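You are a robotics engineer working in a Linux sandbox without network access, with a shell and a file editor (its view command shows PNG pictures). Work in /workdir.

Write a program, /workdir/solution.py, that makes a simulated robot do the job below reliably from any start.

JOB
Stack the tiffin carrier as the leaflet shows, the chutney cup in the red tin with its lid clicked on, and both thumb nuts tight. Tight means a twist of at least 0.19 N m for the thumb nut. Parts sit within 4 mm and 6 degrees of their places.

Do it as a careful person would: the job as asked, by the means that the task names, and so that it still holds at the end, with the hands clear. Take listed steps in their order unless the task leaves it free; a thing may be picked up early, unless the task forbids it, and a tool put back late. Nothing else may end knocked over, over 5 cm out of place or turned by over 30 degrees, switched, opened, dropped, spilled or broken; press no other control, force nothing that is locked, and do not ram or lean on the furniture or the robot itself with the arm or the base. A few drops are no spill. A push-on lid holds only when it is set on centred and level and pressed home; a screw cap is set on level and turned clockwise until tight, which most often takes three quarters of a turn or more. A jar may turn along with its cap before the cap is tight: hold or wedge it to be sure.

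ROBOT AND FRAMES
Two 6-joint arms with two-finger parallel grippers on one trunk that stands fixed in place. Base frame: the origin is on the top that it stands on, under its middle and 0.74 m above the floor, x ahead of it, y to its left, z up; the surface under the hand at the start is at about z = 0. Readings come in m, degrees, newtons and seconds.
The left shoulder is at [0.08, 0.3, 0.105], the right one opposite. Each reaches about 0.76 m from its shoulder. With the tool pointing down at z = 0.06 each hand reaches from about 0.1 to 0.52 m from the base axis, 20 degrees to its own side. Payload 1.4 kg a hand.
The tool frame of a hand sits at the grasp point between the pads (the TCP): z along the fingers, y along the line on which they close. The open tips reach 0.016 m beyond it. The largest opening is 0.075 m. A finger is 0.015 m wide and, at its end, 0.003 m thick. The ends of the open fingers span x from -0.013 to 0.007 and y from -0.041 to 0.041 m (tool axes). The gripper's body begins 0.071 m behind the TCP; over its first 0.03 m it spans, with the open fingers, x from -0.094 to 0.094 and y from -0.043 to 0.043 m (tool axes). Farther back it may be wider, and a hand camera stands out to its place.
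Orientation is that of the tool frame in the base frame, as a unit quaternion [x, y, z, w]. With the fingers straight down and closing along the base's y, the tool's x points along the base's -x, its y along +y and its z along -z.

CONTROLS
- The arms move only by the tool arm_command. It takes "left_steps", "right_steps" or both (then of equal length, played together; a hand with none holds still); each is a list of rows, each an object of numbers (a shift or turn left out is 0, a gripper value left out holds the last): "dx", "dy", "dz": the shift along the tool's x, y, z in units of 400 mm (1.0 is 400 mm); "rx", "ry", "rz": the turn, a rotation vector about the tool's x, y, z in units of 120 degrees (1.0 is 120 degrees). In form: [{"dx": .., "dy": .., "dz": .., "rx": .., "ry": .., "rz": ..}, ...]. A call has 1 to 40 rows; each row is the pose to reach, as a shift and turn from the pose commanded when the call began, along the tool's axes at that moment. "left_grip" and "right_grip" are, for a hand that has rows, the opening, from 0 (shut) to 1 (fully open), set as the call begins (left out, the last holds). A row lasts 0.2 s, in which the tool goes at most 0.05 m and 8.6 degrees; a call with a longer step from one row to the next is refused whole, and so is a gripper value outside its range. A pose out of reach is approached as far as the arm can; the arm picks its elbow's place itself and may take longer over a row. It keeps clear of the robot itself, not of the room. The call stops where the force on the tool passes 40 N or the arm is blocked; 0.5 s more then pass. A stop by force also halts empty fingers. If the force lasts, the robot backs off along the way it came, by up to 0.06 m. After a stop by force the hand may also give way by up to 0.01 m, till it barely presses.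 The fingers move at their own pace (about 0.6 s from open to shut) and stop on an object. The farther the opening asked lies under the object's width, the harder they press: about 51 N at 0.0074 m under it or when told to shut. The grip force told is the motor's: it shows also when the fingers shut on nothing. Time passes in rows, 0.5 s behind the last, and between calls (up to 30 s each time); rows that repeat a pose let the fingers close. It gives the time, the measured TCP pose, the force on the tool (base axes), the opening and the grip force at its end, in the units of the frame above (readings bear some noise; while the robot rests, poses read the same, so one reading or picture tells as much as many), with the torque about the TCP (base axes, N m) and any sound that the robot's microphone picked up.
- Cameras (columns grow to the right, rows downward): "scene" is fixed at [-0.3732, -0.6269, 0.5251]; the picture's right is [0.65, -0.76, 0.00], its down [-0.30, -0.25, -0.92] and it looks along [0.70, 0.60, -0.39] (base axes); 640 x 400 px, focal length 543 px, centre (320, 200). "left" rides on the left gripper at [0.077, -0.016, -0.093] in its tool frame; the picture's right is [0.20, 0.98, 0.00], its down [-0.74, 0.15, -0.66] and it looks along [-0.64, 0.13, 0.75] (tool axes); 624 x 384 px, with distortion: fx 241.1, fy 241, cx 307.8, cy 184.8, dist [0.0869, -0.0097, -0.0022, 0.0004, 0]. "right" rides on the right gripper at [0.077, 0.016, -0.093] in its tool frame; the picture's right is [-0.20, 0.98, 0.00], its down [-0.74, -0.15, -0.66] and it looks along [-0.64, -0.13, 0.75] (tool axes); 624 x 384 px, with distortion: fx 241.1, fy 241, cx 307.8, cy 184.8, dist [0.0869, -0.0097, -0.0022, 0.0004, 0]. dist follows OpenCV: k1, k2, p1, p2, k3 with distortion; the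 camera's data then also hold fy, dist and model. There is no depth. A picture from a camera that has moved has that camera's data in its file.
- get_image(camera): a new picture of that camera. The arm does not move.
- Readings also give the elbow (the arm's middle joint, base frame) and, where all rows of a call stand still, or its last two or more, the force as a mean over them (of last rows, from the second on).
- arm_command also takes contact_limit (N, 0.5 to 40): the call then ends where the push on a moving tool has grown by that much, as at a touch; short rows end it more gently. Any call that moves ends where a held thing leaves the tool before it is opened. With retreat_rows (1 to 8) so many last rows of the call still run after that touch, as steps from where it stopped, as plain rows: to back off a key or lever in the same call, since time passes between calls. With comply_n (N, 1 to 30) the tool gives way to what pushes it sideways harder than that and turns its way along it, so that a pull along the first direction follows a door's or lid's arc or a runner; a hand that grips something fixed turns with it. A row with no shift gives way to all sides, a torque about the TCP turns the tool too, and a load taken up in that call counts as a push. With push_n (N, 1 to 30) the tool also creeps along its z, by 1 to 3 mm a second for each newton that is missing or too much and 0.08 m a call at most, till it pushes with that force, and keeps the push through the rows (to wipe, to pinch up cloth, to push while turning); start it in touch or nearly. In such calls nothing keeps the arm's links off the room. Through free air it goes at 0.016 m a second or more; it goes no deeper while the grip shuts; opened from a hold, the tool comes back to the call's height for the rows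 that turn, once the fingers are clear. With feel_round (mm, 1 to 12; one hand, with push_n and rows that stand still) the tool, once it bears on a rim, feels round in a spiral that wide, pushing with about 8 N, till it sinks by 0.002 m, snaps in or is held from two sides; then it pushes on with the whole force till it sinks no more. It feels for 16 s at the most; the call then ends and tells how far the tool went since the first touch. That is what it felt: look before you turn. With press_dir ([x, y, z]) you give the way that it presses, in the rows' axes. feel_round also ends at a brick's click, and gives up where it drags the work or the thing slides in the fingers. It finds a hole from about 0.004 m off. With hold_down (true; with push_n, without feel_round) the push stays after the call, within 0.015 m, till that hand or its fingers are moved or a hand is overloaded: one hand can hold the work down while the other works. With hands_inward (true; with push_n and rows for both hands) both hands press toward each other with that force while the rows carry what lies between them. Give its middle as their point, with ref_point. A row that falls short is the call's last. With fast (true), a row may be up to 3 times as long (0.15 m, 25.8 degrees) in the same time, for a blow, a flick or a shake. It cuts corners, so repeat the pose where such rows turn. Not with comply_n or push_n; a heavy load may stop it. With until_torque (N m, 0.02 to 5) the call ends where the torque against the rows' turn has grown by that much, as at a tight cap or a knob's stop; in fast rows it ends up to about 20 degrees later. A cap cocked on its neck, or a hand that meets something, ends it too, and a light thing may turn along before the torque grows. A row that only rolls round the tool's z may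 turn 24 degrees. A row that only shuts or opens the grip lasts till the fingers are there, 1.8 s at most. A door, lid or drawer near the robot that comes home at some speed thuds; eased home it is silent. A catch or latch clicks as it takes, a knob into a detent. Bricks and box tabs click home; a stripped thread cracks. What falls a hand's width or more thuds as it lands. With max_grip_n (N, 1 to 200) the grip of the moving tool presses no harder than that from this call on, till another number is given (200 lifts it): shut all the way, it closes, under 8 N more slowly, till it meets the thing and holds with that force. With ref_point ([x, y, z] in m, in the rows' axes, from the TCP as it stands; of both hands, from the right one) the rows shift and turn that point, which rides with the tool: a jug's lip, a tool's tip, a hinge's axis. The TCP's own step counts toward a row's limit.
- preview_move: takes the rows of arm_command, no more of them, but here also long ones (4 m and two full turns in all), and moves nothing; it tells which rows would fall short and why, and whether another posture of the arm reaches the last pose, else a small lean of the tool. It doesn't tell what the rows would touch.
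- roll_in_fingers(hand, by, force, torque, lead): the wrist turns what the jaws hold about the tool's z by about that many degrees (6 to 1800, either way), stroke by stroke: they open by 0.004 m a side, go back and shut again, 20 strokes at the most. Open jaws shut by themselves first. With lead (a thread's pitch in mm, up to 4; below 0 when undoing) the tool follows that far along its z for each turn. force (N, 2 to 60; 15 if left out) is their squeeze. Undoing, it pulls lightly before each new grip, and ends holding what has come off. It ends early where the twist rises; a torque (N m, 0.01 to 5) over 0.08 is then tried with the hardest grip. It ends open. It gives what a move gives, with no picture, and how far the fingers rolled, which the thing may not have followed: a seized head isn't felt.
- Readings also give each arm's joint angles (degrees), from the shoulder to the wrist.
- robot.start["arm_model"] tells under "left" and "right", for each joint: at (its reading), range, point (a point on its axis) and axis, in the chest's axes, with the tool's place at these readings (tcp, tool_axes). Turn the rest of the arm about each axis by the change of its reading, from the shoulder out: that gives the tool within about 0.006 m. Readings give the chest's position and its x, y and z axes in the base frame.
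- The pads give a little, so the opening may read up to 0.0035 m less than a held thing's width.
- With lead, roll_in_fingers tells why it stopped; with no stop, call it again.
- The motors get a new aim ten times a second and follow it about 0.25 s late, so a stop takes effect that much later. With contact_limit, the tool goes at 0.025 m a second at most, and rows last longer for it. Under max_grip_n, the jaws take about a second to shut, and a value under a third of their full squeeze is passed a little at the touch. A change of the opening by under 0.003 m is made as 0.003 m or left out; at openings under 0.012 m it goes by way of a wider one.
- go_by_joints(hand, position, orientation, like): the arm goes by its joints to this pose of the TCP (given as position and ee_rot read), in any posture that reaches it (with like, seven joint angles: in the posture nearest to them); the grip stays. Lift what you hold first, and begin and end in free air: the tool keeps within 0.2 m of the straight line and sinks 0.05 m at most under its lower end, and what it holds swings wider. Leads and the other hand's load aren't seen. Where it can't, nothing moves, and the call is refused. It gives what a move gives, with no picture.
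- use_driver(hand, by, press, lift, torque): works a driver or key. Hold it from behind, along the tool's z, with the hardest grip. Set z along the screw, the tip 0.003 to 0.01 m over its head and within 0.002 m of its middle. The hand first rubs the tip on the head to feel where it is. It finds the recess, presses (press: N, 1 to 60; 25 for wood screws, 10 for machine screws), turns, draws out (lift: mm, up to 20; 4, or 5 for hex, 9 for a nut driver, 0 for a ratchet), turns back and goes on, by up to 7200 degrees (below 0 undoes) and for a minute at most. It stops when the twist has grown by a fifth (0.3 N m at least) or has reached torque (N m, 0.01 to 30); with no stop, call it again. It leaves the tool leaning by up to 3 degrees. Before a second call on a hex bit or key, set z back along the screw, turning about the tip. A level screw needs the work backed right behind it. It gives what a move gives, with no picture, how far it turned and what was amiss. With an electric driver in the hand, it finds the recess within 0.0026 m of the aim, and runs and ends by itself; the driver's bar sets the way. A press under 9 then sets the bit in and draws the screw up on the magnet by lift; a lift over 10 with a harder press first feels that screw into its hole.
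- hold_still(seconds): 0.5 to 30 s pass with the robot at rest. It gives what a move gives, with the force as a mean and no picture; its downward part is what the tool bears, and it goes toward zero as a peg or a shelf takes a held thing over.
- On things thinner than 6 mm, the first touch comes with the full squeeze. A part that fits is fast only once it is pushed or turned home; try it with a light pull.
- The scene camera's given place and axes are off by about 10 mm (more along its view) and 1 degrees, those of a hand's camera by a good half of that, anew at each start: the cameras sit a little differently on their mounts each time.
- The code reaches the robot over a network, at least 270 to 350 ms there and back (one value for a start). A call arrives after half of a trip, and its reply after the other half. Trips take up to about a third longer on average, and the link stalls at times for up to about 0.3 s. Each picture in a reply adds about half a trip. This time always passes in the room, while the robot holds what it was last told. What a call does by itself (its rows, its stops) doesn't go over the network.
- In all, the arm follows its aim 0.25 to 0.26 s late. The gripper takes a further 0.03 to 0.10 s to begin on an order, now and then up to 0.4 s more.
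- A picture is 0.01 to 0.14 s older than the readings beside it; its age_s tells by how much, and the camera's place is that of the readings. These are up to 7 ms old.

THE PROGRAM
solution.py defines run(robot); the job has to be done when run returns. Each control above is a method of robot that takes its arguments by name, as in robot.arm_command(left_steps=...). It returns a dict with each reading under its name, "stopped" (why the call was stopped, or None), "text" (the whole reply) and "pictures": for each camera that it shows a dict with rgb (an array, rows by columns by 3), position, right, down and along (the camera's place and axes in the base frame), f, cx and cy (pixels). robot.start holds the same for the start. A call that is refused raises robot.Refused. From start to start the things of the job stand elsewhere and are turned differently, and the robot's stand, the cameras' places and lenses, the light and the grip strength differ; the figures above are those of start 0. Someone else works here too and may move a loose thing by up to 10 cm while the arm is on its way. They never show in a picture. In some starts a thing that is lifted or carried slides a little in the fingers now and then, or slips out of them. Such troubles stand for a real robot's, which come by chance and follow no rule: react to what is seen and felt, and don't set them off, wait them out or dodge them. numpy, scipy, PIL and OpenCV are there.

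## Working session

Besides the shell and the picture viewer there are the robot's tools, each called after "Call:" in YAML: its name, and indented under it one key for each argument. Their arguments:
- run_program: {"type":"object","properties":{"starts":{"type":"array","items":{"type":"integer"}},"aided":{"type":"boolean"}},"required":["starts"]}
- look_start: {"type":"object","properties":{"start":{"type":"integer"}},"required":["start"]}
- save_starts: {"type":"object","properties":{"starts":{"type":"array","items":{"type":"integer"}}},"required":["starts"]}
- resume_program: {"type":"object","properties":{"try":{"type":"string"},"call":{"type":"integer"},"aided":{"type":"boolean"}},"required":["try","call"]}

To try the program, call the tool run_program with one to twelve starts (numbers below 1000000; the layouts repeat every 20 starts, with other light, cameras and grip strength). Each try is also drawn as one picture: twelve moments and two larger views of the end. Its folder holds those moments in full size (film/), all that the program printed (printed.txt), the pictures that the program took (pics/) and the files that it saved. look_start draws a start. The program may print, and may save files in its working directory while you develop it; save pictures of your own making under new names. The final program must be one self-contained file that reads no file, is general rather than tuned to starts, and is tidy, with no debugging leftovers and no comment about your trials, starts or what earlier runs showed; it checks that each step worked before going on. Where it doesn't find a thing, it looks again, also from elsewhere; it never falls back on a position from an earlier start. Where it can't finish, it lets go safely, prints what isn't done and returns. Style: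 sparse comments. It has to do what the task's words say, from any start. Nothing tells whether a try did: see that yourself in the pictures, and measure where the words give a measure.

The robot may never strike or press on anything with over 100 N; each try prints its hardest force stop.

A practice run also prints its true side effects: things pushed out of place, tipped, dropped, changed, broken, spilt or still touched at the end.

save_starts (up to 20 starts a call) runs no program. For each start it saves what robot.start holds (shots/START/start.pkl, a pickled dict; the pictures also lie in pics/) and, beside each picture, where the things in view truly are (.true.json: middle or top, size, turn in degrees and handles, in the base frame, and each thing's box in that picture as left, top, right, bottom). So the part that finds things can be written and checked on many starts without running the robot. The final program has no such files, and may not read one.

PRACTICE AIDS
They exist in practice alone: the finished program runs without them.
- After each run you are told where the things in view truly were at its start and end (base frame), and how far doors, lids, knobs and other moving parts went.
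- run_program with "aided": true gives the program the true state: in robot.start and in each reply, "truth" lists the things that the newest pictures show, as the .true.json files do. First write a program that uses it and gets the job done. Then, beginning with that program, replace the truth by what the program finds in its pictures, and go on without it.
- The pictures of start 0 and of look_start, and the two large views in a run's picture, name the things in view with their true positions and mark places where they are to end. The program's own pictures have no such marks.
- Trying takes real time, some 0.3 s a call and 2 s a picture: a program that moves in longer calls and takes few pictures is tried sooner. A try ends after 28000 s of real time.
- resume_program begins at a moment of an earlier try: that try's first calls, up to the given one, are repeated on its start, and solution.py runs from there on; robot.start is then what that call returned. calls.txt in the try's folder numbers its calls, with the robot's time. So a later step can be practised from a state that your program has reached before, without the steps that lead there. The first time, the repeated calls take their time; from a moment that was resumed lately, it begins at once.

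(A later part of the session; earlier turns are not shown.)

```bash
cd /workdir && cat src/arm.py
```

```text
# ---------------------------------------------------------------- moving an arm

LAG = np.array([0.35, 0.35, 0.33, 0.6, 0.58, 0.63])  # degrees by which friction holds each joint back
LAG_BY_LOAD, SAG_BY_LOAD = np.array([[0, 0.125, 0.1, 0.45, 1.0, 0], [0, 0.025, 0, 0.15, 0.5, 0]])
STIFFNESS = np.array([80.0, 80.0, 80.0, 10.0, 10.0, 10.0])
LEAD = np.array([0.0, 0.0, 0.0, 0.8, 0.8, 0.8])  # rows by which the wrist trails the arm
LEVERS = rad([0.45, 0.45, 0.35, 0.27, 0.25, 0.25])
MARGIN, BERTH = 0.025, 0.02  # room kept round a travelling arm, and more of it between the arms
WIDEST = 0.075
REST = np.array([40.0, -25, 85, 82, 0, 0])
MIRROR = {"left": np.ones(6), "right": np.array([-1, 1, 1, 1, -1, -1])}
FINGERTIP = np.array([0.006, 0.0, 0.016])

# millimetres in the tool frame: z, x of each ball, y beyond the pad, radius
FINGER_BALLS = ((11, (3, -4), 1.5, 3), (0, (3, -5, -13), 2, 3.5), (-15, (2, -7, -16, -25), 3, 4.5),
                (-28, (0, -12, -24, -36), 6, 6.5), (-42, (-2, -17, -32, -47), 10, 9), (-57, (-4, -23, -42, -61), 13, 11))
LINK_BALLS = [np.array(balls) for balls in (
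    [(0, 0, z, 0.048) for z in np.linspace(0, UPPER_ARM, 6)],
    [(FOREARM[0], 0, z, 0.045) for z in np.linspace(0.02, FOREARM[2], 6)],
    [(0, 0, 0.04, 0.045), (0, 0, WRIST, 0.045)])]


class Setback(Exception):
    """A step went wrong, but may be tried again."""


def hand_balls(side, opening):
    balls = [(x, s * (y + 500 * opening), z, r) for s in (-1, 1) for z, xs, y, r in FINGER_BALLS for x in xs]
    balls += [(x, y, -83, 23) for x in (-75, -44, -13) for y in (-26, 0, 26)]
    balls += [(-44, 0, -115, 38), (-44, 0, -150, 38), (80, -16 * SIGN[side], -98, 28), (45, 0, -112, 20), (15, 0, -120, 20)]
    return np.array(balls) / 1000


def placed(balls, T):
    """Balls (x, y, z, radius) as they lie at each of the poses T."""
    centres = apply(T, balls[:, :3])
    return np.concatenate([centres, np.broadcast_to(balls[:, 3:], centres.shape[:-1] + (1,))], -1)


def apart(balls, others):
    between = spatial.distance.cdist(balls[..., :3].reshape(-1, 3), others[:, :3]) - others[:, 3]
    return between.min(1).reshape(balls.shape[:-1]) - balls[..., 3]


def span(a, b):
    return norm((a - b) * LEVERS, axis=-1)


def line(a, b, step):
    return np.linspace(a, b, int(span(a, b) / step) + 2)[1:]


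class Arm:
    def __init__(self, robot, scene, side):
        self.robot, self.scene, self.side, self.hand = robot, scene, side, scene.hands[side]
        self.aim, self.reading = read_pose(side, robot.start), robot.start
        self.bias, self.other, self.heard = np.zeros(6), None, ""
        self.rest = REST * MIRROR[side]

    @property
    def q(self):
        return self.hand.linkage.q

    def pose(self):
        return self.hand.tool.pose()

    def held(self):
        return next((thing for thing in self.scene.things if thing.parent is self.hand.tool), None)

    def balls(self, q, opening=None, loaded=True):
        """The arm at each of the joint readings q as balls: first its links, then the hand and its load."""
        chain = [self.hand.linkage.base @ link for link in links(self.side, q + self.hand.linkage.bend(q))]
        tool = hand_balls(self.side, self.hand.opening if opening is None else opening)
        if loaded and self.held():
            tool = np.r_[tool, placed(self.held().balls, self.held().local)]
        return np.concatenate([placed(b, T) for b, T in zip(LINK_BALLS + [tool], chain[:3] + chain[4:])], -2)

    def room(self, balls, skip=(), other_at=None):
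        """For each ball, the way to the nearest obstacle."""
        tool = balls[:, sum(map(len, LINK_BALLS)):]
        room = self.scene.room(balls, skip)
        trunk = np.concatenate([balls[:, :4], np.broadcast_to((*arm_root(self.side)[:2], 0.035, 0.055), balls[:, :1].shape)], 1)
        own = norm(tool[:, :, None, :3] - trunk[:, None, :, :3], axis=3) - trunk[:, None, :, 3]
        room[:, -tool.shape[1]:] = np.minimum(room[:, -tool.shape[1]:], own.min(2) - tool[..., 3])
        return np.minimum(room, apart(balls, self.other.balls(self.other.q if other_at is None else other_at)) - BERTH)

    def route(self, goal, opening):
        """Joint readings to pass through on a free way to the goal."""
        start = self.q

        def room(q):
            return self.room(self.balls(q, opening)).min(1)

        def passable(a, b):
            q = line(a, b, 0.008)
            need = np.minimum(ends[0] + 0.15 * span(q, start), ends[1] + 0.15 * span(q, goal)) - 0.002
            return (room(q) >= np.minimum(need, MARGIN)).all()

        ends = room(np.array([start, goal]))
        if passable(start, goal):
            return [goal]
        for scatter in (0.6, 1.0, 1.6, 2.2):
            between = start + RANDOM.uniform(-0.2, 1.2, (400, 1)).clip(0, 1) * (goal - start)
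            noise = RANDOM.normal(size=(400, 6)) * scatter * (16, 16, 12, 4, 8, 12) - (0, 10 * scatter, 0, 0, 0, 0)
            noise[:, 3] -= noise[:, 1] + noise[:, 2]
            vias = np.clip(between + noise, JOINT_LOW + 4, JOINT_HIGH - 4)
            vias = vias[joint_margin(vias) > 3]
            nodes = np.r_[[start, goal], vias[room(vias) > MARGIN][:80]]
            costs, passed = span(nodes[:, None], nodes) + 0.03, set()
            for _ in range(250):
                before, way = sparse.csgraph.dijkstra(costs, indices=1, return_predecessors=True)[1], [0]
                if before[0] < 0:
                    break
                while way[-1] != 1:
                    way.append(before[way[-1]])
                for a, b in zip(way, way[1:]):
                    if (a, b) not in passed and not passable(nodes[a], nodes[b]):
                        costs[a, b] = costs[b, a] = 0
                        break
                    passed.add((a, b))
                else:
                    return list(nodes[way[1:]])
        raise Setback("no free way for the %s arm" % self.side)

    def take(self, reading):
        self.reading, self.heard = reading, self.heard + reading.get("heard", "")
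        self.scene.read(reading)
        if reading["stopped"] or "out of reach" in reading["text"]:
            far, angle = gap(self.aim, read_pose(self.side, reading))
            debug("short", self.side, far, angle, reading["text"][:400])
            self.find_aim()
            if reading["stopped"] or far > 0.025 or angle > 8:
                raise Setback("the %s arm was stopped: %s" % (self.side, reading["stopped"] or "out of reach"))

    def find_aim(self):
        """After a stop the commanded pose is unknown, so command the one where the tool is."""
        self.aim = read_pose(self.side, self.reading)
        try:
            self.scene.read(self.robot.go_by_joints(
                hand=self.side, position=self.reading[self.side + "_position"],
                orientation=self.reading[self.side + "_ee_rot"], like=self.reading[self.side + "_joint angles"]))
        except self.robot.Refused as refusal:
            print(refusal)

    def send(self, aims, opening=None, **options):
        """Command a row of tool poses, in as many calls as it takes."""
        poses, scale = [self.aim], np.repeat([0.4, rad(120)], 3)
        for T in aims:
            last, (far, angle) = poses[-1], gap(poses[-1], T)
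            n = int(max(far / 0.048, angle / 8.3)) + 1
            poses += [blend(last, T, (i + 1) / n) for i in range(n)]
        del poses[0]
        if opening is not None:
            options[self.side + "_grip"] = float(np.clip(opening / WIDEST, 0, 1))
        while poses:
            rows = np.array([untwist(inv(self.aim) @ T) / scale for T in poses[:40]])
            count = int(np.cumprod(np.abs(rows).max(1) < 0.98).sum())
            options[self.side + "_steps"] = [dict(zip(("dx", "dy", "dz", "rx", "ry", "rz"), row)) for row in rows[:count].tolist()]
            self.aim, poses = poses[count - 1], poses[count:]
            self.take(self.robot.arm_command(**options))

    def give(self, q, force, point):
        """The joints' give under a force (base axes) on a point of the tool."""
        force = forward(self.side, q)[:3, :3].T @ force
        return deg(joint_rates(self.side, q).T @ np.r_[force, np.cross(point, force)] / STIFFNESS)

    def play(self, path, opening=None, **options):
        """Follow joint readings, one a row, aiming beyond them by what friction and the load will take."""
        held, slack, aims = self.held(), np.zeros(6), []
        steps = np.diff(np.r_[[self.q], path, path[-1:]], axis=0)
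        for q, load, step, ahead in zip(path, burden(self.side, path), steps, steps[1:]):
            slack = np.where(np.abs(step) > 0.01, np.sign(step), slack)
            sag = SAG_BY_LOAD * load + (self.give(q, -held.weight * UP, held.local[:3, 3]) if held else 0)
            lag = slack * (LAG + LAG_BY_LOAD * np.abs(load)) + ahead * LEAD
            aims.append(np.clip(q + lag + self.bias - sag, JOINT_LOW - 1, JOINT_HIGH + 1))
        self.send(forward(self.side, np.array(aims)), opening, **options)
        debug("play", self, path[-1], slack)

    def travel(self, goal, opening=None):
        corners = np.array([self.q] + self.route(goal, max(self.hand.opening, opening or 0)))
        along = np.r_[0, np.cumsum(span(corners[1:], corners[:-1]))]
        t = np.linspace(0, 1, int(along[-1] / 0.026) + 4)[1:]
        t = (t - 0.12 * np.sin(2 * np.pi * t)) * along[-1]
        self.play(np.array([np.interp(np.r_[t, t[-1]], along, joint) for joint in corners.T]).T, opening)

    def joints_for(self, T):
        """Joint readings for tool poses; at the ends of the joints' ranges the tool leans a little."""
        q = self.hand.joints_for(T[..., None, :, :] @ turn("y", np.array(sorted(range(-7, 8), key=abs), float)))
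        able = joint_margin(q) > 0
        if not able.any(-1).all():
            raise Setback("out of the %s arm's reach" % self.side)
        return np.take_along_axis(q, able.argmax(-1)[..., None, None], -2)[..., 0, :]

    def slide(self, T, speed, rest=2, opening=None):
        """Go straight to T; joints that would hardly move are left where they are."""
        start = self.pose()
        far, angle = gap(start, T)
        path = self.joints_for(np.array([blend(start, T, t) for t in np.linspace(0, 1, int(max(far, angle / 300) / speed / 0.2) + 2)[1:]]))
        path = np.where(np.abs(path - self.q).max(0) < 0.06, self.q, path)
        self.play(np.r_[path, np.repeat(path[-1:], rest, 0)], opening)

    def settle(self, T):
        """Come to T exactly: back off, then return slowly the way that a descent from there goes."""
        goal = self.joints_for(T)
        down = goal - self.hand.joints_for(raised(T, 0.004))
        way = np.where(np.abs(down) > 0.05, np.sign(down), (1, 1, 1, -1, -1, 1))
        back = goal - np.nan_to_num(down) - way * (0.4, 0.4, 0.4, 0.8, 0.8, 0.8)
        self.play(np.r_[line(self.q, back, 0.012), [back] * 2, np.linspace(back, goal, 8)[1:], [goal] * 3])
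        self.bias += np.clip(0.7 * (goal - self.q), -0.7, 0.7)

    def nudge(self, T, tolerance):
        """Take up what is left of the way to T."""
        for _ in range(2):
            if gap(self.pose(), T)[0] > tolerance:
                goal = self.joints_for(T)
                self.play(np.array([np.where(np.abs(goal - self.q) < 0.08, self.q, goal)] * 3))
                self.bias += np.clip(0.7 * (goal - self.q), -0.3, 0.3)

    def press(self, force):
        """Push down with the fingertips, aiming beyond them by what the joints will give."""
        ramp = np.r_[np.linspace(0, 1, 9)[1:], 1, 1, 0.5, 0, 0]
        self.send(forward(self.side, self.q - np.outer(ramp, self.give(self.q, force * UP, FINGERTIP))))

    def grip(self, opening, force=200):
        self.send([self.aim], opening, max_grip_n=force)
        return self.hand.opening

    def look(self):
        return self.scene.see(self.side, self.robot.get_image(camera=self.side)["pictures"][self.side])
```

```bash
cd /workdir && cat src/scene.py src/plan.py
```

```text
# ---------------------------------------------------------------- the scene

DRIFT = spread_of(0.7, 0.7, 0.15, 0.15)
JITTER = spread_of(0.1, 0.1, 0.06, 0.06)
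FLOOR = spread_of(0.15, 0.15, 0.25, 0.15)
SLACK = spread_of(0.8, 0.8, 0.5, 0.5)
YAWS = np.arange(-90, 90, 2.5)


class Hand:
    def __init__(self, tracker, side, start):
        data, read = start["pictures"][side], read_pose(side, start)
        self.side, self.lens, self.mount = side, Lens(data), inv(read) @ camera_pose(data)
        self.linkage = Linkage(tracker, side, inverse(side, read))
        self.tool = Node(tracker, self.linkage, np.eye(4), DRIFT)
        self.camera = Node(tracker, self.tool, self.mount, spread_of(3.5, 7, 0.4, 0.4))
        self.opening, self.finger_fits = start[side + "_opening"], []

    def moved_to(self, q):
        keep = np.exp(-norm(q - self.linkage.q) / 60)
        self.linkage.move_to(q)
        self.tool.local = twist(keep * untwist(self.tool.local))
        self.tool.loosen(DRIFT * np.sqrt(1 - keep ** 2), keep)

    def joints_for(self, T):
        """The joint readings at which the tool truly stands at T."""
        q = inverse(self.side, inv(self.linkage.base) @ T @ inv(self.tool.local))
        return q - self.linkage.bend(q - self.linkage.errors[:6])

    def pose_at(self, q):
        return self.linkage.base @ forward(self.side, q + self.linkage.bend(q)) @ self.tool.local


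class Thing(Node):
    def __init__(self, tracker, name, shape, radius, height, mark, weight, eared=True):
        super().__init__(tracker, None, np.eye(4), FLOOR)
        self.name, self.shape, self.radius, self.height, self.mark = name, shape, radius, height, mark
        self.weight, self.eared, self.floor = weight, eared, 0.0 if name == "frame" else TRAY
        self.found, self.misses, self.votes, self.ruled_out = False, 0, np.zeros(len(YAWS)), []
        edge = shape.points[::len(shape.points) // 50 + 1]
        self.balls = np.c_[edge, np.full(len(edge), 0.002)]

    def known(self):
        return self.found

    def held(self):
        return self.parent is not None and not isinstance(self.parent, Thing)

    def leeway(self):
        """How far it may have slid in the fingers or been pushed without anyone knowing."""
        return spread_of(2.5, 2.5, 3.5, 4 * self.eared) if self.held() else spread_of(2.5, 0.5, 0.4, 3 * self.eared)

    def yaw_known(self):
        rivals = np.abs(wrap(YAWS - YAWS[self.votes.argmax()], 180)) > 10
        return not self.eared or self.name == "handle" or self.votes.max() - self.votes[rivals].max() > 12

    def template(self, yaw):
        """Points and normals of the outline that gives it away from above."""
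        if self.name == "handle":
            points = [(x, y) for x in np.linspace(-0.074, 0.074, 20) for y in (-0.0108, 0.0108)]
            points += [(x, y) for x in (-0.078, 0.078) for y in np.linspace(-0.007, 0.007, 6)]
            R = turn("z", yaw)[:2, :2]
            return np.array(points) @ R.T, np.repeat([(0, 1), (1, 0)], (40, 12), 0) @ R.T
        a = np.arange(40) * np.pi / 20
        normals = np.c_[np.cos(a), np.sin(a)]
        return normals * self.radius, normals


class Scene:
    def __init__(self, start):
        self.tracker = tracker = Tracker()
        self.hands = {side: Hand(tracker, side, start) for side in SIDES}
        self.tins = [Thing(tracker, colour + " tin", tin_shape(colour), TIN_RADIUS, TIN_HEIGHT, TIN_HEIGHT, 0.9)
                     for colour in ("green", "blue", "yellow", "red")]
        self.cap = Thing(tracker, "cup lid", cap_shape(), CAP_RADIUS, CAP_HEIGHT, CAP_HEIGHT, 0.05, False)
        self.frame = Thing(tracker, "frame", frame_shape(), 0.057, ROD_TOP, 0.0083, 2.0)
        self.lid = Thing(tracker, "tiffin lid", lid_shape(), 0.0553, 0.0251, 0.0086, 0.7)
        self.handle = Thing(tracker, "handle", handle_shape(), 0.03, 0.041, 0.004, 0.5)
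        self.cup = Thing(tracker, "chutney cup", cup_shape(), CUP_RADIUS, CUP_HEIGHT, CUP_HEIGHT, 0.2, False)
        self.nuts = [Thing(tracker, name + " thumb nut", nut_shape(), NUT_RADIUS, NUT_HEIGHT, NUT_HEIGHT, 0.2, False)
                     for name in ("first", "second")]
        self.things = self.tins + [self.cap, self.lid, self.frame, self.handle, self.cup] + self.nuts
        self.album, self.focus, self.limits = [], [], (np.inf, np.inf)

    def read(self, reading):
        for side, hand in self.hands.items():
            hand.moved_to(inverse(side, read_pose(side, reading)))
            hand.opening = reading[side + "_opening"]

    def room(self, balls, skip=()):
        """For each ball, the way to the table, the camera pole, the nearest thing or what stands behind the things."""
        x, y, z, radius = np.moveaxis(balls, -1, 0)
        limit = np.where(y > self.frame.pose()[1, 3] - 0.1, *self.limits)
        behind = np.maximum(limit + 0.3 * z - x, z - 0.29)
        room = np.minimum.reduce([z - TRAY, np.hypot(x, y) - 0.065, behind]) - radius
        for thing in self.things:
            if thing.known() and thing not in skip and not thing.held():
                T = thing.pose()
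                near = (np.hypot(x - T[0, 3], y - T[1, 3]) < 0.12 + radius) & (z < T[2, 3] + thing.height + 0.04 + radius)
                room[near] = np.minimum(room[near], thing.shape.distance(apply(inv(T), balls[near][:, :3])) - radius[near])
        return room

    def fence(self):
        """Keep the arms from going beyond the farthest things, where the leaflet and other things stand."""
        places = np.array([thing.pose()[:2, 3] + (thing.radius, 0) for thing in self.things if thing.known()])
        left = places[:, 1] >= self.frame.pose()[1, 3]
        self.limits = max(places[left, 0]) + 0.02, max(places[:, 0]) + 0.06

    def place(self, picture):
        """Where the picture's camera and the two hands were, by what is known of the arms now."""
        tools = {side: hand.pose_at(picture.joints[side]) for side, hand in self.hands.items()}
        picture.camera = tools[picture.side] @ self.hands[picture.side].camera.local
        picture.hands = [(picture.shapes[side], inv(picture.camera) @ tools[side]) for side in SIDES]

    def match(self, picture, thing, T, cov, **options):
        back, others = inv(picture.camera), list(picture.hands)
        for other in self.things:
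            D = back @ other.pose()
            if other is not thing and other.known() and unit(D[:3, 3]) @ unit((back @ T)[:3, 3]) > 0.4:
                others.append((other.shape, D))
        return Match(picture, thing.shape, back @ T, cov + np.diag(FLOOR ** 2), others, **options)

    def fit_fingers(self, picture, hand):
        """The fingers in the picture tell how the camera sits on the hand."""
        state = "open" if hand.opening > 0.07 else "shut" if hand.opening < 0.001 else None
        if state and hand.finger_fits.count(state) < 2 and not any(t.parent is hand.tool for t in self.things):
            hand.finger_fits.append(state)
            C, G = hand.tool.seen_from(hand.camera)
            match = Match(picture, picture.shapes[hand.side], C, G @ self.tracker.cov @ G.T + np.diag(FLOOR ** 2), [])
            debug("fingers", picture, None, match)
            if match.quality > 0.6:
                self.tracker.absorb_match(G, match, spread_of(0.2, 0.3, 0.15, 0.15))

    def see(self, side, data):
        """Take in a picture of a hand's camera; returns the things that it shows where they were expected."""
        hand, picture = self.hands[side], Picture(data)
        hand.moved_to(inverse(side, camera_pose(data) @ inv(hand.mount)))
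        hand.tool.loosen(JITTER)
        picture.side, picture.joints = side, {s: other.linkage.q for s, other in self.hands.items()}
        picture.shapes = {s: hand_shape(s, other.opening) for s, other in self.hands.items()}
        self.album = self.album[-11:] + [picture]
        self.fit_fingers(picture, hand)
        return [thing for thing in self.things if thing.known() and self.track(picture, thing)]

    def review(self, things, pictures):
        """Track things through earlier pictures, taken since they last moved."""
        now = {side: hand.linkage.q for side, hand in self.hands.items()}
        for picture in pictures:
            self.hands[picture.side].moved_to(picture.joints[picture.side])
            for thing in things:
                if thing.known():
                    self.track(picture, thing)
        for side, hand in self.hands.items():
            hand.moved_to(now[side])

    def track(self, picture, thing):
        self.place(picture)
        C, G = thing.seen_from(self.hands[picture.side].camera)
        if norm(C[:3, 3]) > 0.55:
            return False
        cov = 1.5 * G @ self.tracker.cov @ G.T + np.diag(SLACK ** 2)
        match = self.match(picture, thing, thing.pose(), cov, hops=4 if thing in self.focus else 1)
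        if thing in self.focus:
            bold = self.match(picture, thing, thing.pose(), cov + np.diag(thing.leeway() ** 2), hops=8)
            if bold.score() > match.score() + 3 + 0.02 * match.amount and bold.quality > 0.5:
                if bold.twist @ match.prior @ bold.twist > 10:
                    debug("jump", picture.side, thing.name, six(twist(bold.twist)), round(match.quality, 2), round(bold.quality, 2))
                    thing.loosen(thing.leeway())
                match = bold
        debug("track", picture, thing, match)
        if match.amount < 8 or match.quality < 0.45 or match.surprise > 30:
            thing.misses += match.amount > 15 and match.quality < 0.4
            return False
        self.tracker.absorb_match(G, match, FLOOR)
        thing.misses = 0
        if not thing.yaw_known():
            self.place(picture)
            thing.votes = thing.votes + self.yaw_support(picture, thing, thing.pose())
            change = wrap(YAWS[thing.votes.argmax()] - yaw_of(thing.pose()), 180)
            if abs(change) > 3:
                thing.local = thing.local @ turn("z", change)
                thing.loosen(spread_of(0.3, 0, 0, 3), np.r_[np.ones(5), 0])
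        return True

    def yaw_support(self, picture, thing, T):
        """How well the picture shows the ears of a thing that lies at T, for each of YAWS."""
        support = []
        for yaw in YAWS:
            C = inv(picture.camera) @ T @ turn("z", yaw - yaw_of(T))
            points, normals, weights = picture.trace(thing.shape, C, picture.hands, beyond=0.058)
            pixels = picture.project(apply(C, points))
            support.append(sum(picture.edges.support(pixels, normals, reach) for reach in (1, 3)) @ weights)
        return np.array(support)

    def candidates(self, picture, thing):
        plan = picture.plan_view(thing.floor + thing.mark)
        pad, yaws = 45, range(0, 180, 5) if thing is self.handle else [0]
        padded, (rows, columns) = np.pad(plan, ((0, 0), (pad, pad), (pad, pad))), plan.shape[1:]
        best, which = np.zeros((2, rows, columns), np.int16)
        for yaw in yaws:
            points, normals = thing.template(yaw)
            score = np.zeros_like(best)
            for k, (u, v) in zip(bin_of(normals), np.round(points / CELL).astype(int) + pad):
                score += padded[k, v:v + rows, u:u + columns]
            best, which = np.maximum(best, score), np.where(score > best, yaw, which)
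        peaks = np.argwhere((best == ndimage.maximum_filter(best, 9)) & (best > 12 * len(points)))
        found = []
        for v, u in peaks[np.argsort(-best[tuple(peaks.T)])][:40]:
            T = standing(*GRID[v, u], thing.floor, which[v, u])
            taken = [(other.pose(), 0.8 * (other.radius + thing.radius)) for other in self.things
                     if other.known() and other is not thing and other.parent is None] + thing.ruled_out
            if (all(norm((place - T)[:2, 3]) > room for place, room in taken)
                    and picture.colour_match(thing.shape, inv(picture.camera) @ T, []) > 0.3):
                found.append(T)
        return found[:4]

    def find(self, thing, pictures, least=0.0):
        """Search the pictures for a thing that lies loose; all that show a place have a say on it."""
        camera, found = self.hands[pictures[-1].side].camera.jacobian(), []
        tilt = 0.5 + deg(np.sqrt(np.trace((camera @ self.tracker.cov @ camera.T)[3:, 3:]) / 3))
        cov = np.diag(spread_of(4 * tilt, 3 * tilt, tilt, 4 if thing.eared else 0.5) ** 2)
        for picture in pictures:
            self.place(picture)
        for picture in pictures:
            for T in self.candidates(picture, thing):
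                if any(gap(T, other)[0] < 0.008 for _, other in found):
                    continue
                match = self.match(picture, thing, T, cov, reach=4)
                if thing.eared and thing is not self.handle and match.quality > 0.25:
                    yaw = YAWS[self.yaw_support(picture, thing, picture.camera @ match.pose()).argmax()]
                    T = standing(*T[:3, 3], yaw)
                    match = self.match(picture, thing, T, cov, reach=4)
                if match.amount > 10 and match.quality > 0.5 and match.colour > 0.5:
                    views = [match] + [self.match(p, thing, T, cov) for p in pictures if p is not picture]
                    found.append((sum(view.evidence() for view in views), T))
                    debug("find", picture, thing, match, T, found[-1][0])
        evidence, T = max(found, key=lambda f: f[0], default=(0, None))
        if evidence > least:
            thing.reset(None, T, spread_of(5 * tilt, 0.3 if thing is self.frame else 1, 0.4, 4 if thing.eared else 0.5))
            thing.found, thing.misses, thing.votes = True, 0, np.zeros(len(YAWS))
        return evidence > least


# ---------------------------------------------------------------- planning

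LEANS = np.arange(-60, 61, 5.0)
HOVER = 0.1


class Hold:
    """The ways to hold a thing: tool poses in its frame, by turn about its axis and by style."""

    def __init__(self, styles, awkward, turns, width, play, force):
        self.poses = turn("z", np.arange(turns)[:, None] * 360 / turns) @ styles
        self.awkward, self.width, self.gape, self.force = awkward, width, min(width + 2 * play, WIDEST), force
        self.loose = max(width + 0.007, 0.013)


def by_wall():
    styles = [shift(0, s * TIN_RADIUS, TIN_HEIGHT - 0.006) @ leaning(LEANS) @ shift(0.004, 0, -0.002) for s in (-1, 1)]
    return Hold(np.concatenate(styles), np.tile(LEANS, 2), 48, 0.002, 0.011, 200)


def by_sides(radius, lowest, play, force):
    """Across an upright cylinder, with the fingertips going no lower than lowest."""
    drop = np.maximum(*(x * np.sin(rad(LEANS)) + z * np.cos(rad(LEANS)) for x, z in ((0.0055, 0.0025), (-0.008, -0.0025))))
    return Hold(shift(0, 0, lowest + drop) @ leaning(LEANS) @ shift(-0.001, 0, -0.0135), LEANS, 48, 2 * radius, play, force)


def by_bar():
    lean, tilt = (a.ravel() for a in np.meshgrid(LEANS, np.arange(-55, 56, 5.0)))
    styles = shift(0, 0, 0.034) @ turn("x", tilt) @ leaning(lean) @ shift(0.002, 0, -0.004)
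    return Hold(styles, np.hypot(lean, tilt), 2, 0.0134, 0.009, 200)


def strain(arm, poses, rise, opening, skip=()):
    """How poorly the arm stands at each pose and can rise from it; infinite where it can't."""
    shape, poses = poses.shape[:-2], poses.reshape(-1, 4, 4)
    q = arm.hand.joints_for(poses)
    margin = np.minimum(joint_margin(q), joint_margin(arm.hand.joints_for(raised(poses, rise))))
    cost, able = np.full(len(poses), np.inf), margin > 3
    if able.any():
        room = arm.room(arm.balls(q[able], opening, False), skip, arm.other.rest)
        tight = ((0.012 - room).clip(0) ** 2).sum(1) / 0.012 ** 2
        cost[able] = np.where(room.min(1) > 0, tight + ((13 - margin[able]).clip(0) / 6) ** 2, np.inf)
    return cost.reshape(shape)


def sight(targets, eyes, seen):
    """What cameras at eyes tell about the shift and turn of a thing whose points they see."""
    rays = targets - eyes[:, None]
    length = norm(rays, axis=2, keepdims=True)
    across = (np.eye(3) - rays[..., None] * rays[..., None, :] / length[..., None] ** 2) * (seen[..., None] / length ** 2)[..., None]
    J = np.concatenate([np.broadcast_to(np.eye(3), (len(targets), 3, 3)), np.cross(UP, targets - targets.mean(0))[..., None] / ROD], 2)
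    return (J.swapaxes(1, 2) @ across @ J).sum(1)


def in_view(arm, tools, targets, blinds):
    cameras = tools @ arm.hand.camera.local
    seen = arm.hand.lens.shows(apply(inv(cameras), targets), 45)
    own = apply(inv(tools), targets).reshape(-1, 3)
    seen &= ~hand_shape(arm.side, arm.hand.opening).hides(own, arm.hand.camera.local[:3, 3], 0.011).reshape(seen.shape)
    for shape, T in blinds:
        for k, target in enumerate(apply(inv(T), targets)):
            seen[:, k] &= ~shape.hides(apply(inv(T), cameras[:, :3, 3]), target, 0.001)
    return cameras[:, :3, 3], seen


def vantage(arm, targets, blinds=(), avoid=None, known=0.0, near=0.15, far=0.34):
    """Joint readings from which the arm's camera adds most to what is known of the targets."""
    n, centre = 12000, targets.mean(0)
    heading = deg(np.arctan2(*(centre - arm_root(arm.side))[1::-1]))
    tools = turn("z", heading + RANDOM.uniform(-90, 90, n)) @ leaning(RANDOM.uniform(0, 100, n)) @ turn("z", RANDOM.uniform(-180, 180, n))
    rays = np.c_[RANDOM.uniform(-0.7, 0.7, n), RANDOM.uniform(-0.5, 0.2, n), np.ones(n)]
    points = apply(arm.hand.camera.local, rays / norm(rays, axis=1, keepdims=True) * RANDOM.uniform(near, far, (n, 1)))
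    tools[:, :3, 3] = centre - np.einsum("nij,nj->ni", tools[:, :3, :3], points)
    q, tools = np.r_[[arm.q], arm.hand.joints_for(tools)], np.r_[[arm.pose()], tools]
    able = joint_margin(q) > 4
    q, (eyes, seen) = q[able], in_view(arm, tools[able], targets, blinds)
    doubt = np.sqrt(np.diagonal(inv(sight(targets, eyes, seen) + known + 2 * np.eye(4)), 0, 1, 2) @ (1, 1, 0.3, 1))
    cost = doubt * (3 - 2 * seen.mean(1)) * (1 + 0.25 * span(q, arm.q))
    for batch in np.array_split(np.argsort(cost), len(cost) // 100 + 1):
        balls = arm.balls(q[batch])
        room = arm.room(balls) if avoid is None else np.minimum(arm.room(balls), apart(balls, avoid) - BERTH)
        free = batch[room.min(1) > MARGIN + 0.005]
        if len(free):
            debug("vantage", arm, q[free[0]], doubt[free[0]], seen[free[0]], eyes[free[0]] - centre)
            return q[free[0]]
    raise Setback("no place from which the %s hand could look" % arm.side)
```

```bash
cd /workdir && cat src/things.py src/track.py
```

```text
# ---------------------------------------------------------------- the parts

ROD, ROD_RADIUS, ROD_TOP = 0.066, 0.003, 0.213
EARS = (shift(-ROD, 0, 0), shift(ROD, 0, 0))
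TRAY = 0.004
TIN_RADIUS, TIN_HEIGHT, TIN_PITCH, TIN_FLOOR, TIN_EYE = 0.0539, 0.048, 0.042, 0.0095, 0.0344
CUP_RADIUS, CUP_HEIGHT = 0.022, 0.024
CAP_RADIUS, CAP_HEIGHT = 0.0252, 0.010
NUT_RADIUS, NUT_HEIGHT = 0.0127, 0.0143

# hue from, hue to, least and greatest saturation
COLOURS = {"green": (68, 175, 0.15, 1), "blue": (190, 275, 0.15, 1), "yellow": (28, 68, 0.4, 1),
           "red": (-30, 20, 0.35, 1), "orange": (14, 48, 0.5, 1), "brass": (26, 64, 0.42, 1), "steel": (-180, 360, 0, 0.33)}


def tin_shape(colour):
    shape = Shape()
    shape.tube(0.0545, 0.0527, 0.0065, TIN_HEIGHT)
    shape.tube(0.0527, 0, 0.0065, TIN_FLOOR, flank=0)
    shape.tube(0.0495, 0, 0, 0.0065, flank=0)
    shape.ring(0.0527, TIN_HEIGHT)
    shape.ring(0.055, TIN_HEIGHT)
    shape.ring(0.0526, 0.0464, weight=0.3)
    shape.ring(0.0544, 0.0065, weight=0.4)
    shape.ring(0.0495, 0, weight=0.3)
    shape.ring(0.0526, TIN_FLOOR, weight=0.2)
    for ear in EARS:
        shape.tube(0.0083, 0.0047, TIN_EYE, 0.0403, ear)
        for radius, z in ((0.0083, 0.0403), (0.0047, 0.0403), (0.0083, TIN_EYE), (0.0055, TIN_EYE)):
            shape.ring(radius, z, ear)
    if colour == "red":
        shape.tube(0.0273, 0.0231, 0.001, 0.0146, flank=0)
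        shape.ring(0.0273, 0.0146, weight=0.6)
        shape.ring(0.0231, 0.0146, weight=0.6)
    shape.paint(colour, (TIN_RADIUS, TIN_HEIGHT), (0.0545, 0.038), (0.0545, 0.028))
    shape.tinted = True
    return shape


def frame_shape():
    shape = Shape()
    shape.tube(0.0575, 0.055, 0, 0.0083)
    shape.ring(0.0572, 0.0083)
    shape.ring(0.0572, 0, weight=0.5)
    for ear, s in zip(EARS, (-1, 1)):
        shape.tube(0.0029, 0, 0.004, ROD_TOP, ear)
        shape.ring(0.0024, ROD_TOP, ear)
        shape.path([(s * x, y, 0.004) for x, y in ((0.059, -0.0114), (0.0777, -0.0114), (0.0777, 0.0114), (0.059, 0.0114))])
    shape.paint("steel", (0.02, 0.004), (0.04, 0.004))
    return shape


def lid_shape():
    shape = Shape()
    shape.tube(0.0553, 0, 0.005, 0.0086, flank=0)
    shape.ring(0.0553, 0.0086)
    shape.tube(0.0105, 0, 0.0086, 0.0234)
    shape.ring(0.0105, 0.0234)
    shape.ring(0.0105, 0.0086)
    for ear in EARS:
        shape.tube(0.0084, 0.0042, 0.006, 0.0251, ear, 0.5)
        shape.ring(0.0084, 0.0251, ear)
        shape.ring(0.0042, 0.0251, ear)
        shape.ring(0.0084, 0.006, ear, 0.3)
    shape.paint("steel", (0.025, 0.009), (0.045, 0.009))
    return shape


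def handle_shape():
    shape = Shape()
    shape.block((-0.078, -0.0108, 0), (0.078, 0.0108, 0.004))
    shape.path([(0.078 * a, 0.0108 * b, 0.004) for a, b in ((1, 1), (1, -1), (-1, -1), (-1, 1), (1, 1))])
    grip = shift(0, 0, 0.034) @ turn("y", 90)
    shape.tube(0.0067, 0, -0.0188, 0.0188, grip)
    for ear, s in zip(EARS, (-1, 1)):
        shape.ring(0.004, 0.004, ear)
        shape.ring(0.0067, s * 0.0188, grip)
        shape.tube(0.002, 0, 0.004, 0.03, shift(s * 0.0265, 0, 0))
    shape.colour = "steel"
    shape.spots = np.array([(x, y, 0.004) for x in np.linspace(-0.055, 0.055, 12) for y in (-0.005, 0.005)])
    return shape


def cup_shape():
    shape = Shape()
    shape.tube(0.0218, 0.021, 0, CUP_HEIGHT)
    shape.ring(0.0218, CUP_HEIGHT)
    shape.ring(0.0214, 0, weight=0.3)
    shape.paint("steel", (0.006, CUP_HEIGHT), (0.015, CUP_HEIGHT))
    return shape


def cap_shape():
    shape = Shape()
    shape.tube(CAP_RADIUS, 0, 0, CAP_HEIGHT)
    shape.ring(CAP_RADIUS, CAP_HEIGHT)
    shape.ring(CAP_RADIUS, 0)
    shape.paint("orange", (0.008, CAP_HEIGHT), (0.02, CAP_HEIGHT))
    return shape


def nut_shape():
    shape = Shape()
    shape.tube(NUT_RADIUS, 0, 0.004, NUT_HEIGHT)
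    shape.ring(NUT_RADIUS, NUT_HEIGHT)
    shape.ring(NUT_RADIUS, 0.004, weight=0.6)
    shape.ring(0.003, NUT_HEIGHT)
    shape.paint("brass", (0.008, NUT_HEIGHT))
    return shape


def hand_shape(side, opening):
    shape = Shape()
    for s in (-1, 1):
        def finger(*corners):
            return [(x / 1000, s * (y / 1000 + opening / 2), z / 1000) for x, y, z in corners]

        knuckle = [(6.5, 0, -15), (6.5, 6.2, -15), (-29, 0, -15), (-29, 6.2, -15)]
        shape.hull(finger((6.5, 0, 15), (6.5, 1.5, 15), (-7, 0, 11), (-7, 1.5, 11), *knuckle))
        shape.hull(finger((6.5, 3, -66), (6.5, 23.5, -52), (6.5, 23.5, -66), (-75, 3, -66), (-75, 23.5, -66), *knuckle))
        if s == -SIGN[side]:
            shape.path(finger((5.9, 1, 16), (6.4, 6.2, -15), (6.4, 23.2, -55.8), (6.4, 23.3, -63.4), (5.2, 3.7, -62.4)))
            inner = (-49.7, 1.3, -39)
        else:
            shape.path(finger((5.9, 1, 16), (6.4, 6.2, -15), (5.9, 21.8, -50.6), (4.6, 23.3, -66)))
            inner = (-51.3, 2.2, -36.9)
        if opening > 0.06:
            shape.path(finger((3.3, -0.5, 13), (-6.8, -1.05, 9.9), inner))
    shape.block((-0.094, -0.05, -0.1), (0.0065, 0.05, -0.064))
    shape.tube(0.03, 0, -0.24, -0.1, shift(-0.044, 0, 0), flank=0)
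    shape.hides_itself = False
    return shape


# ---------------------------------------------------------------- tracking

class Node:
    """An estimated pose; local is relative to the parent, or to the base if there is none."""

    def __init__(self, tracker, parent, local, spread):
        self.tracker, self.parent, self.local = tracker, parent, local
        self.slots = tracker.enrol(self, spread)

    def pose(self):
        return self.parent.pose() @ self.local if self.parent else self.local

    def jacobian(self):
        G = np.eye(len(self.tracker.cov))[self.slots]
        return G + adjoint(inv(self.local)) @ self.parent.jacobian() if self.parent else G

    def correct(self, step):
        self.local = self.local @ twist(step)

    def seen_from(self, other):
        if other is None:
            return self.pose(), self.jacobian()
        C = inv(other.pose()) @ self.pose()
        return C, self.jacobian() - adjoint(inv(C)) @ other.jacobian()

    def loosen(self, spread, keep=1.0):
        cov = self.tracker.cov
        cov[self.slots] *= np.reshape(keep, (-1, 1))
        cov[:, self.slots] *= keep
        cov[self.slots, self.slots] += np.diag(spread ** 2)

    def reset(self, parent, local, spread):
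        self.parent, self.local = parent, local
        self.loosen(spread, keep=0.0)

    def attach(self, parent):
        A = np.eye(len(self.tracker.cov))
        local, A[self.slots] = self.seen_from(parent)
        self.parent, self.local, self.tracker.cov = parent, local, A @ self.tracker.cov @ A.T


class Linkage(Node):
    """The true pose of a tool: read joint angles plus their errors, and the sag of the joints."""

    def __init__(self, tracker, side, q):
        self.tracker, self.side, self.q, self.first = tracker, side, q, q
        self.errors = np.array([0, -1.25, 0.8, 0.2, 0, 0, 0, 0, 0.0008, 0.1, 0.6])
        self.slots = tracker.enrol(self, np.array([0.45, 0.45, 0.45, 2.4, 1.7, 2.4, 0.0013, 0.0013, 0.0013, 0.05, 0.15]))
        self.correct(0)

    def bend(self, q):
        return self.errors[:6] + burden(self.side, q) * self.errors[[9, 9, 9, 10, 10, 10]]

    def correct(self, step):
        self.errors = self.errors + step
        moved = forward(self.side, self.first + self.bend(self.first)) - forward(self.side, self.first)
        self.base = shift(*(self.errors[6:9] - moved[:3, 3]))
        self.move_to(self.q)

    def move_to(self, q):
        self.q, self.true, self.slopes = q, self.base @ forward(self.side, q + self.bend(q)), None

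    def pose(self):
        return self.true

    def jacobian(self):
        if self.slopes is None:
            back, slopes = inv(self.true), np.zeros((6, len(self.tracker.cov)))
            for i, step in enumerate(np.eye(len(self.errors)) * 1e-5):
                self.correct(step)
                slopes[:, self.slots.start + i] = untwist(back @ self.true) / 1e-5
                self.errors = self.errors - step
            self.correct(0)
            self.slopes = slopes
        return self.slopes


class Tracker:
    """One Kalman filter over the errors of both arms and cameras and the poses of all things."""

    def __init__(self):
        self.cov, self.nodes = np.zeros((0, 0)), []

    def enrol(self, node, spread):
        self.nodes.append(node)
        self.cov = np.diag(np.r_[np.diag(self.cov), spread ** 2])
        return slice(len(self.cov) - len(spread), len(self.cov))

    def absorb(self, G, info, pull):
        link = self.cov @ G.T
        gain = link @ np.linalg.inv(np.eye(len(G)) + info @ G @ link)
        self.cov = self.cov - gain @ info @ link.T
        self.cov = (self.cov + self.cov.T) / 2
        for node in self.nodes:
            node.correct(gain[node.slots] @ pull)

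    def absorb_match(self, G, match, floor):
        """No match is trusted beyond floor, a spread about the middle of its points, and less in its distance."""
        middle = np.average(match.points, 0, match.weights)
        root = np.c_[adjoint(shift(*middle)) * floor, np.r_[0.008 * (middle - inv(match.start)[:3, 3]), 0, 0, 0]]
        soften = inv(np.eye(6) + match.info @ root @ root.T)
        self.absorb(G, soften @ match.info, soften @ match.pull)

    def assume(self, node, other, local, spread):
        """Take in that node lies at local in the frame of other."""
        C, G = node.seen_from(other)
        self.absorb(G, np.diag(spread ** -2), untwist(inv(C) @ local) / spread ** 2)
```

Call:
resume_program:
  try: "014_start5"
  call: 424
  aided: true

```text
start 5: the program ran to its end; ended at 1224 s after 92 calls; force stops 0; side effects: tiffin lid is still touched; picture: runs/015_start5/film.png
truly, at the start (base frame, m): tiffin frame middle [0.286, -0.025, 0.106], turned -11.0 degrees; green tiffin tin middle [0.395, -0.395, 0.028], turned -84.0 degrees; blue tiffin tin middle [0.226, 0.269, 0.029], turned 157.0 degrees; yellow tiffin tin middle [0.246, -0.221, 0.028], turned -91.0 degrees; red tiffin tin middle [0.392, 0.27, 0.028], turned -84.0 degrees; chutney cup middle [0.445, 0.116, 0.016], turned -10.0 degrees; tiffin lid middle [0.39, -0.217, 0.017], turned -92.0 degrees; tiffin handle middle [0.251, -0.399, 0.025], turned -80.0 degrees; chutney cup lid middle [0.343, 0.142, 0.009], turned -73.0 degrees; thumb nut middle [0.27, 0.135, 0.011], turned -90.0 degrees; thumb nut middle [0.213, 0.135, 0.011], turned -90.0 degrees; large tiffin tray middle [0.32, -0.307, 0.006], turned -88.0 degrees; small tiffin tray middle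 [0.32, 0.225, 0.006], turned -90.0 degrees; tiffin leaflet middle [0.586, 0.263, 0.133], turned -89.0 degrees
truly, at the end (base frame, m): tiffin frame middle [0.325, -0.033, 0.106], turned -6.0 degrees; green tiffin tin middle [0.324, -0.033, 0.029], turned -7.0 degrees; blue tiffin tin middle [0.325, -0.032, 0.071], turned 175.0 degrees; yellow tiffin tin middle [0.326, -0.033, 0.113], turned -6.0 degrees; red tiffin tin middle [0.326, -0.033, 0.155], turned 174.0 degrees; tiffin lid middle [0.326, -0.032, 0.186], turned -6.0 degrees; tiffin handle middle [0.326, -0.032, 0.219], turned -6.0 degrees; thumb nut middle [0.269, 0.134, 0.011], turned -93.0 degrees; thumb nut middle [0.286, 0.152, 0.015], turned 103.0 degrees; large tiffin tray middle [0.32, -0.307, 0.006], turned -88.0 degrees; small tiffin tray middle [0.32, 0.225, 0.006], turned -90.0 degrees; tiffin leaflet middle [0.586, 0.263, 0.133], turned -89.0 degrees
Traceback (most recent call last):
  File "solution.py", line 1219, in nudge
    self.play(np.array([np.where(np.abs(goal - self.q) < 0.08, self.q, goal)] * 3))
    ~~~~~~~~~^^^^^^^^^^^^^^^^^^^^^^^^^^^^^^^^^^^^^^^^^^^^^^^^^^^^^^^^^^^^^^^^^^^^^^
  File "solution.py", line 1179, in play
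    self.send(forward(self.side, np.array(aims)), opening, **options)
    ~~~~~~~~~^^^^^^^^^^^^^^^^^^^^^^^^^^^^^^^^^^^^^^^^^^^^^^^^^^^^^^^^
  File "solution.py", line 1163, in send
    self.take(self.robot.arm_command(**options))
    ~~~~~~~~~^^^^^^^^^^^^^^^^^^^^^^^^^^^^^^^^^^^
  File "solution.py", line 1136, in take
    raise Setback("the %s arm was stopped: %s" % (self.side, reading["stopped"] or "out of reach"))
<run_path>.Setback: the left arm was stopped: out of reach
```

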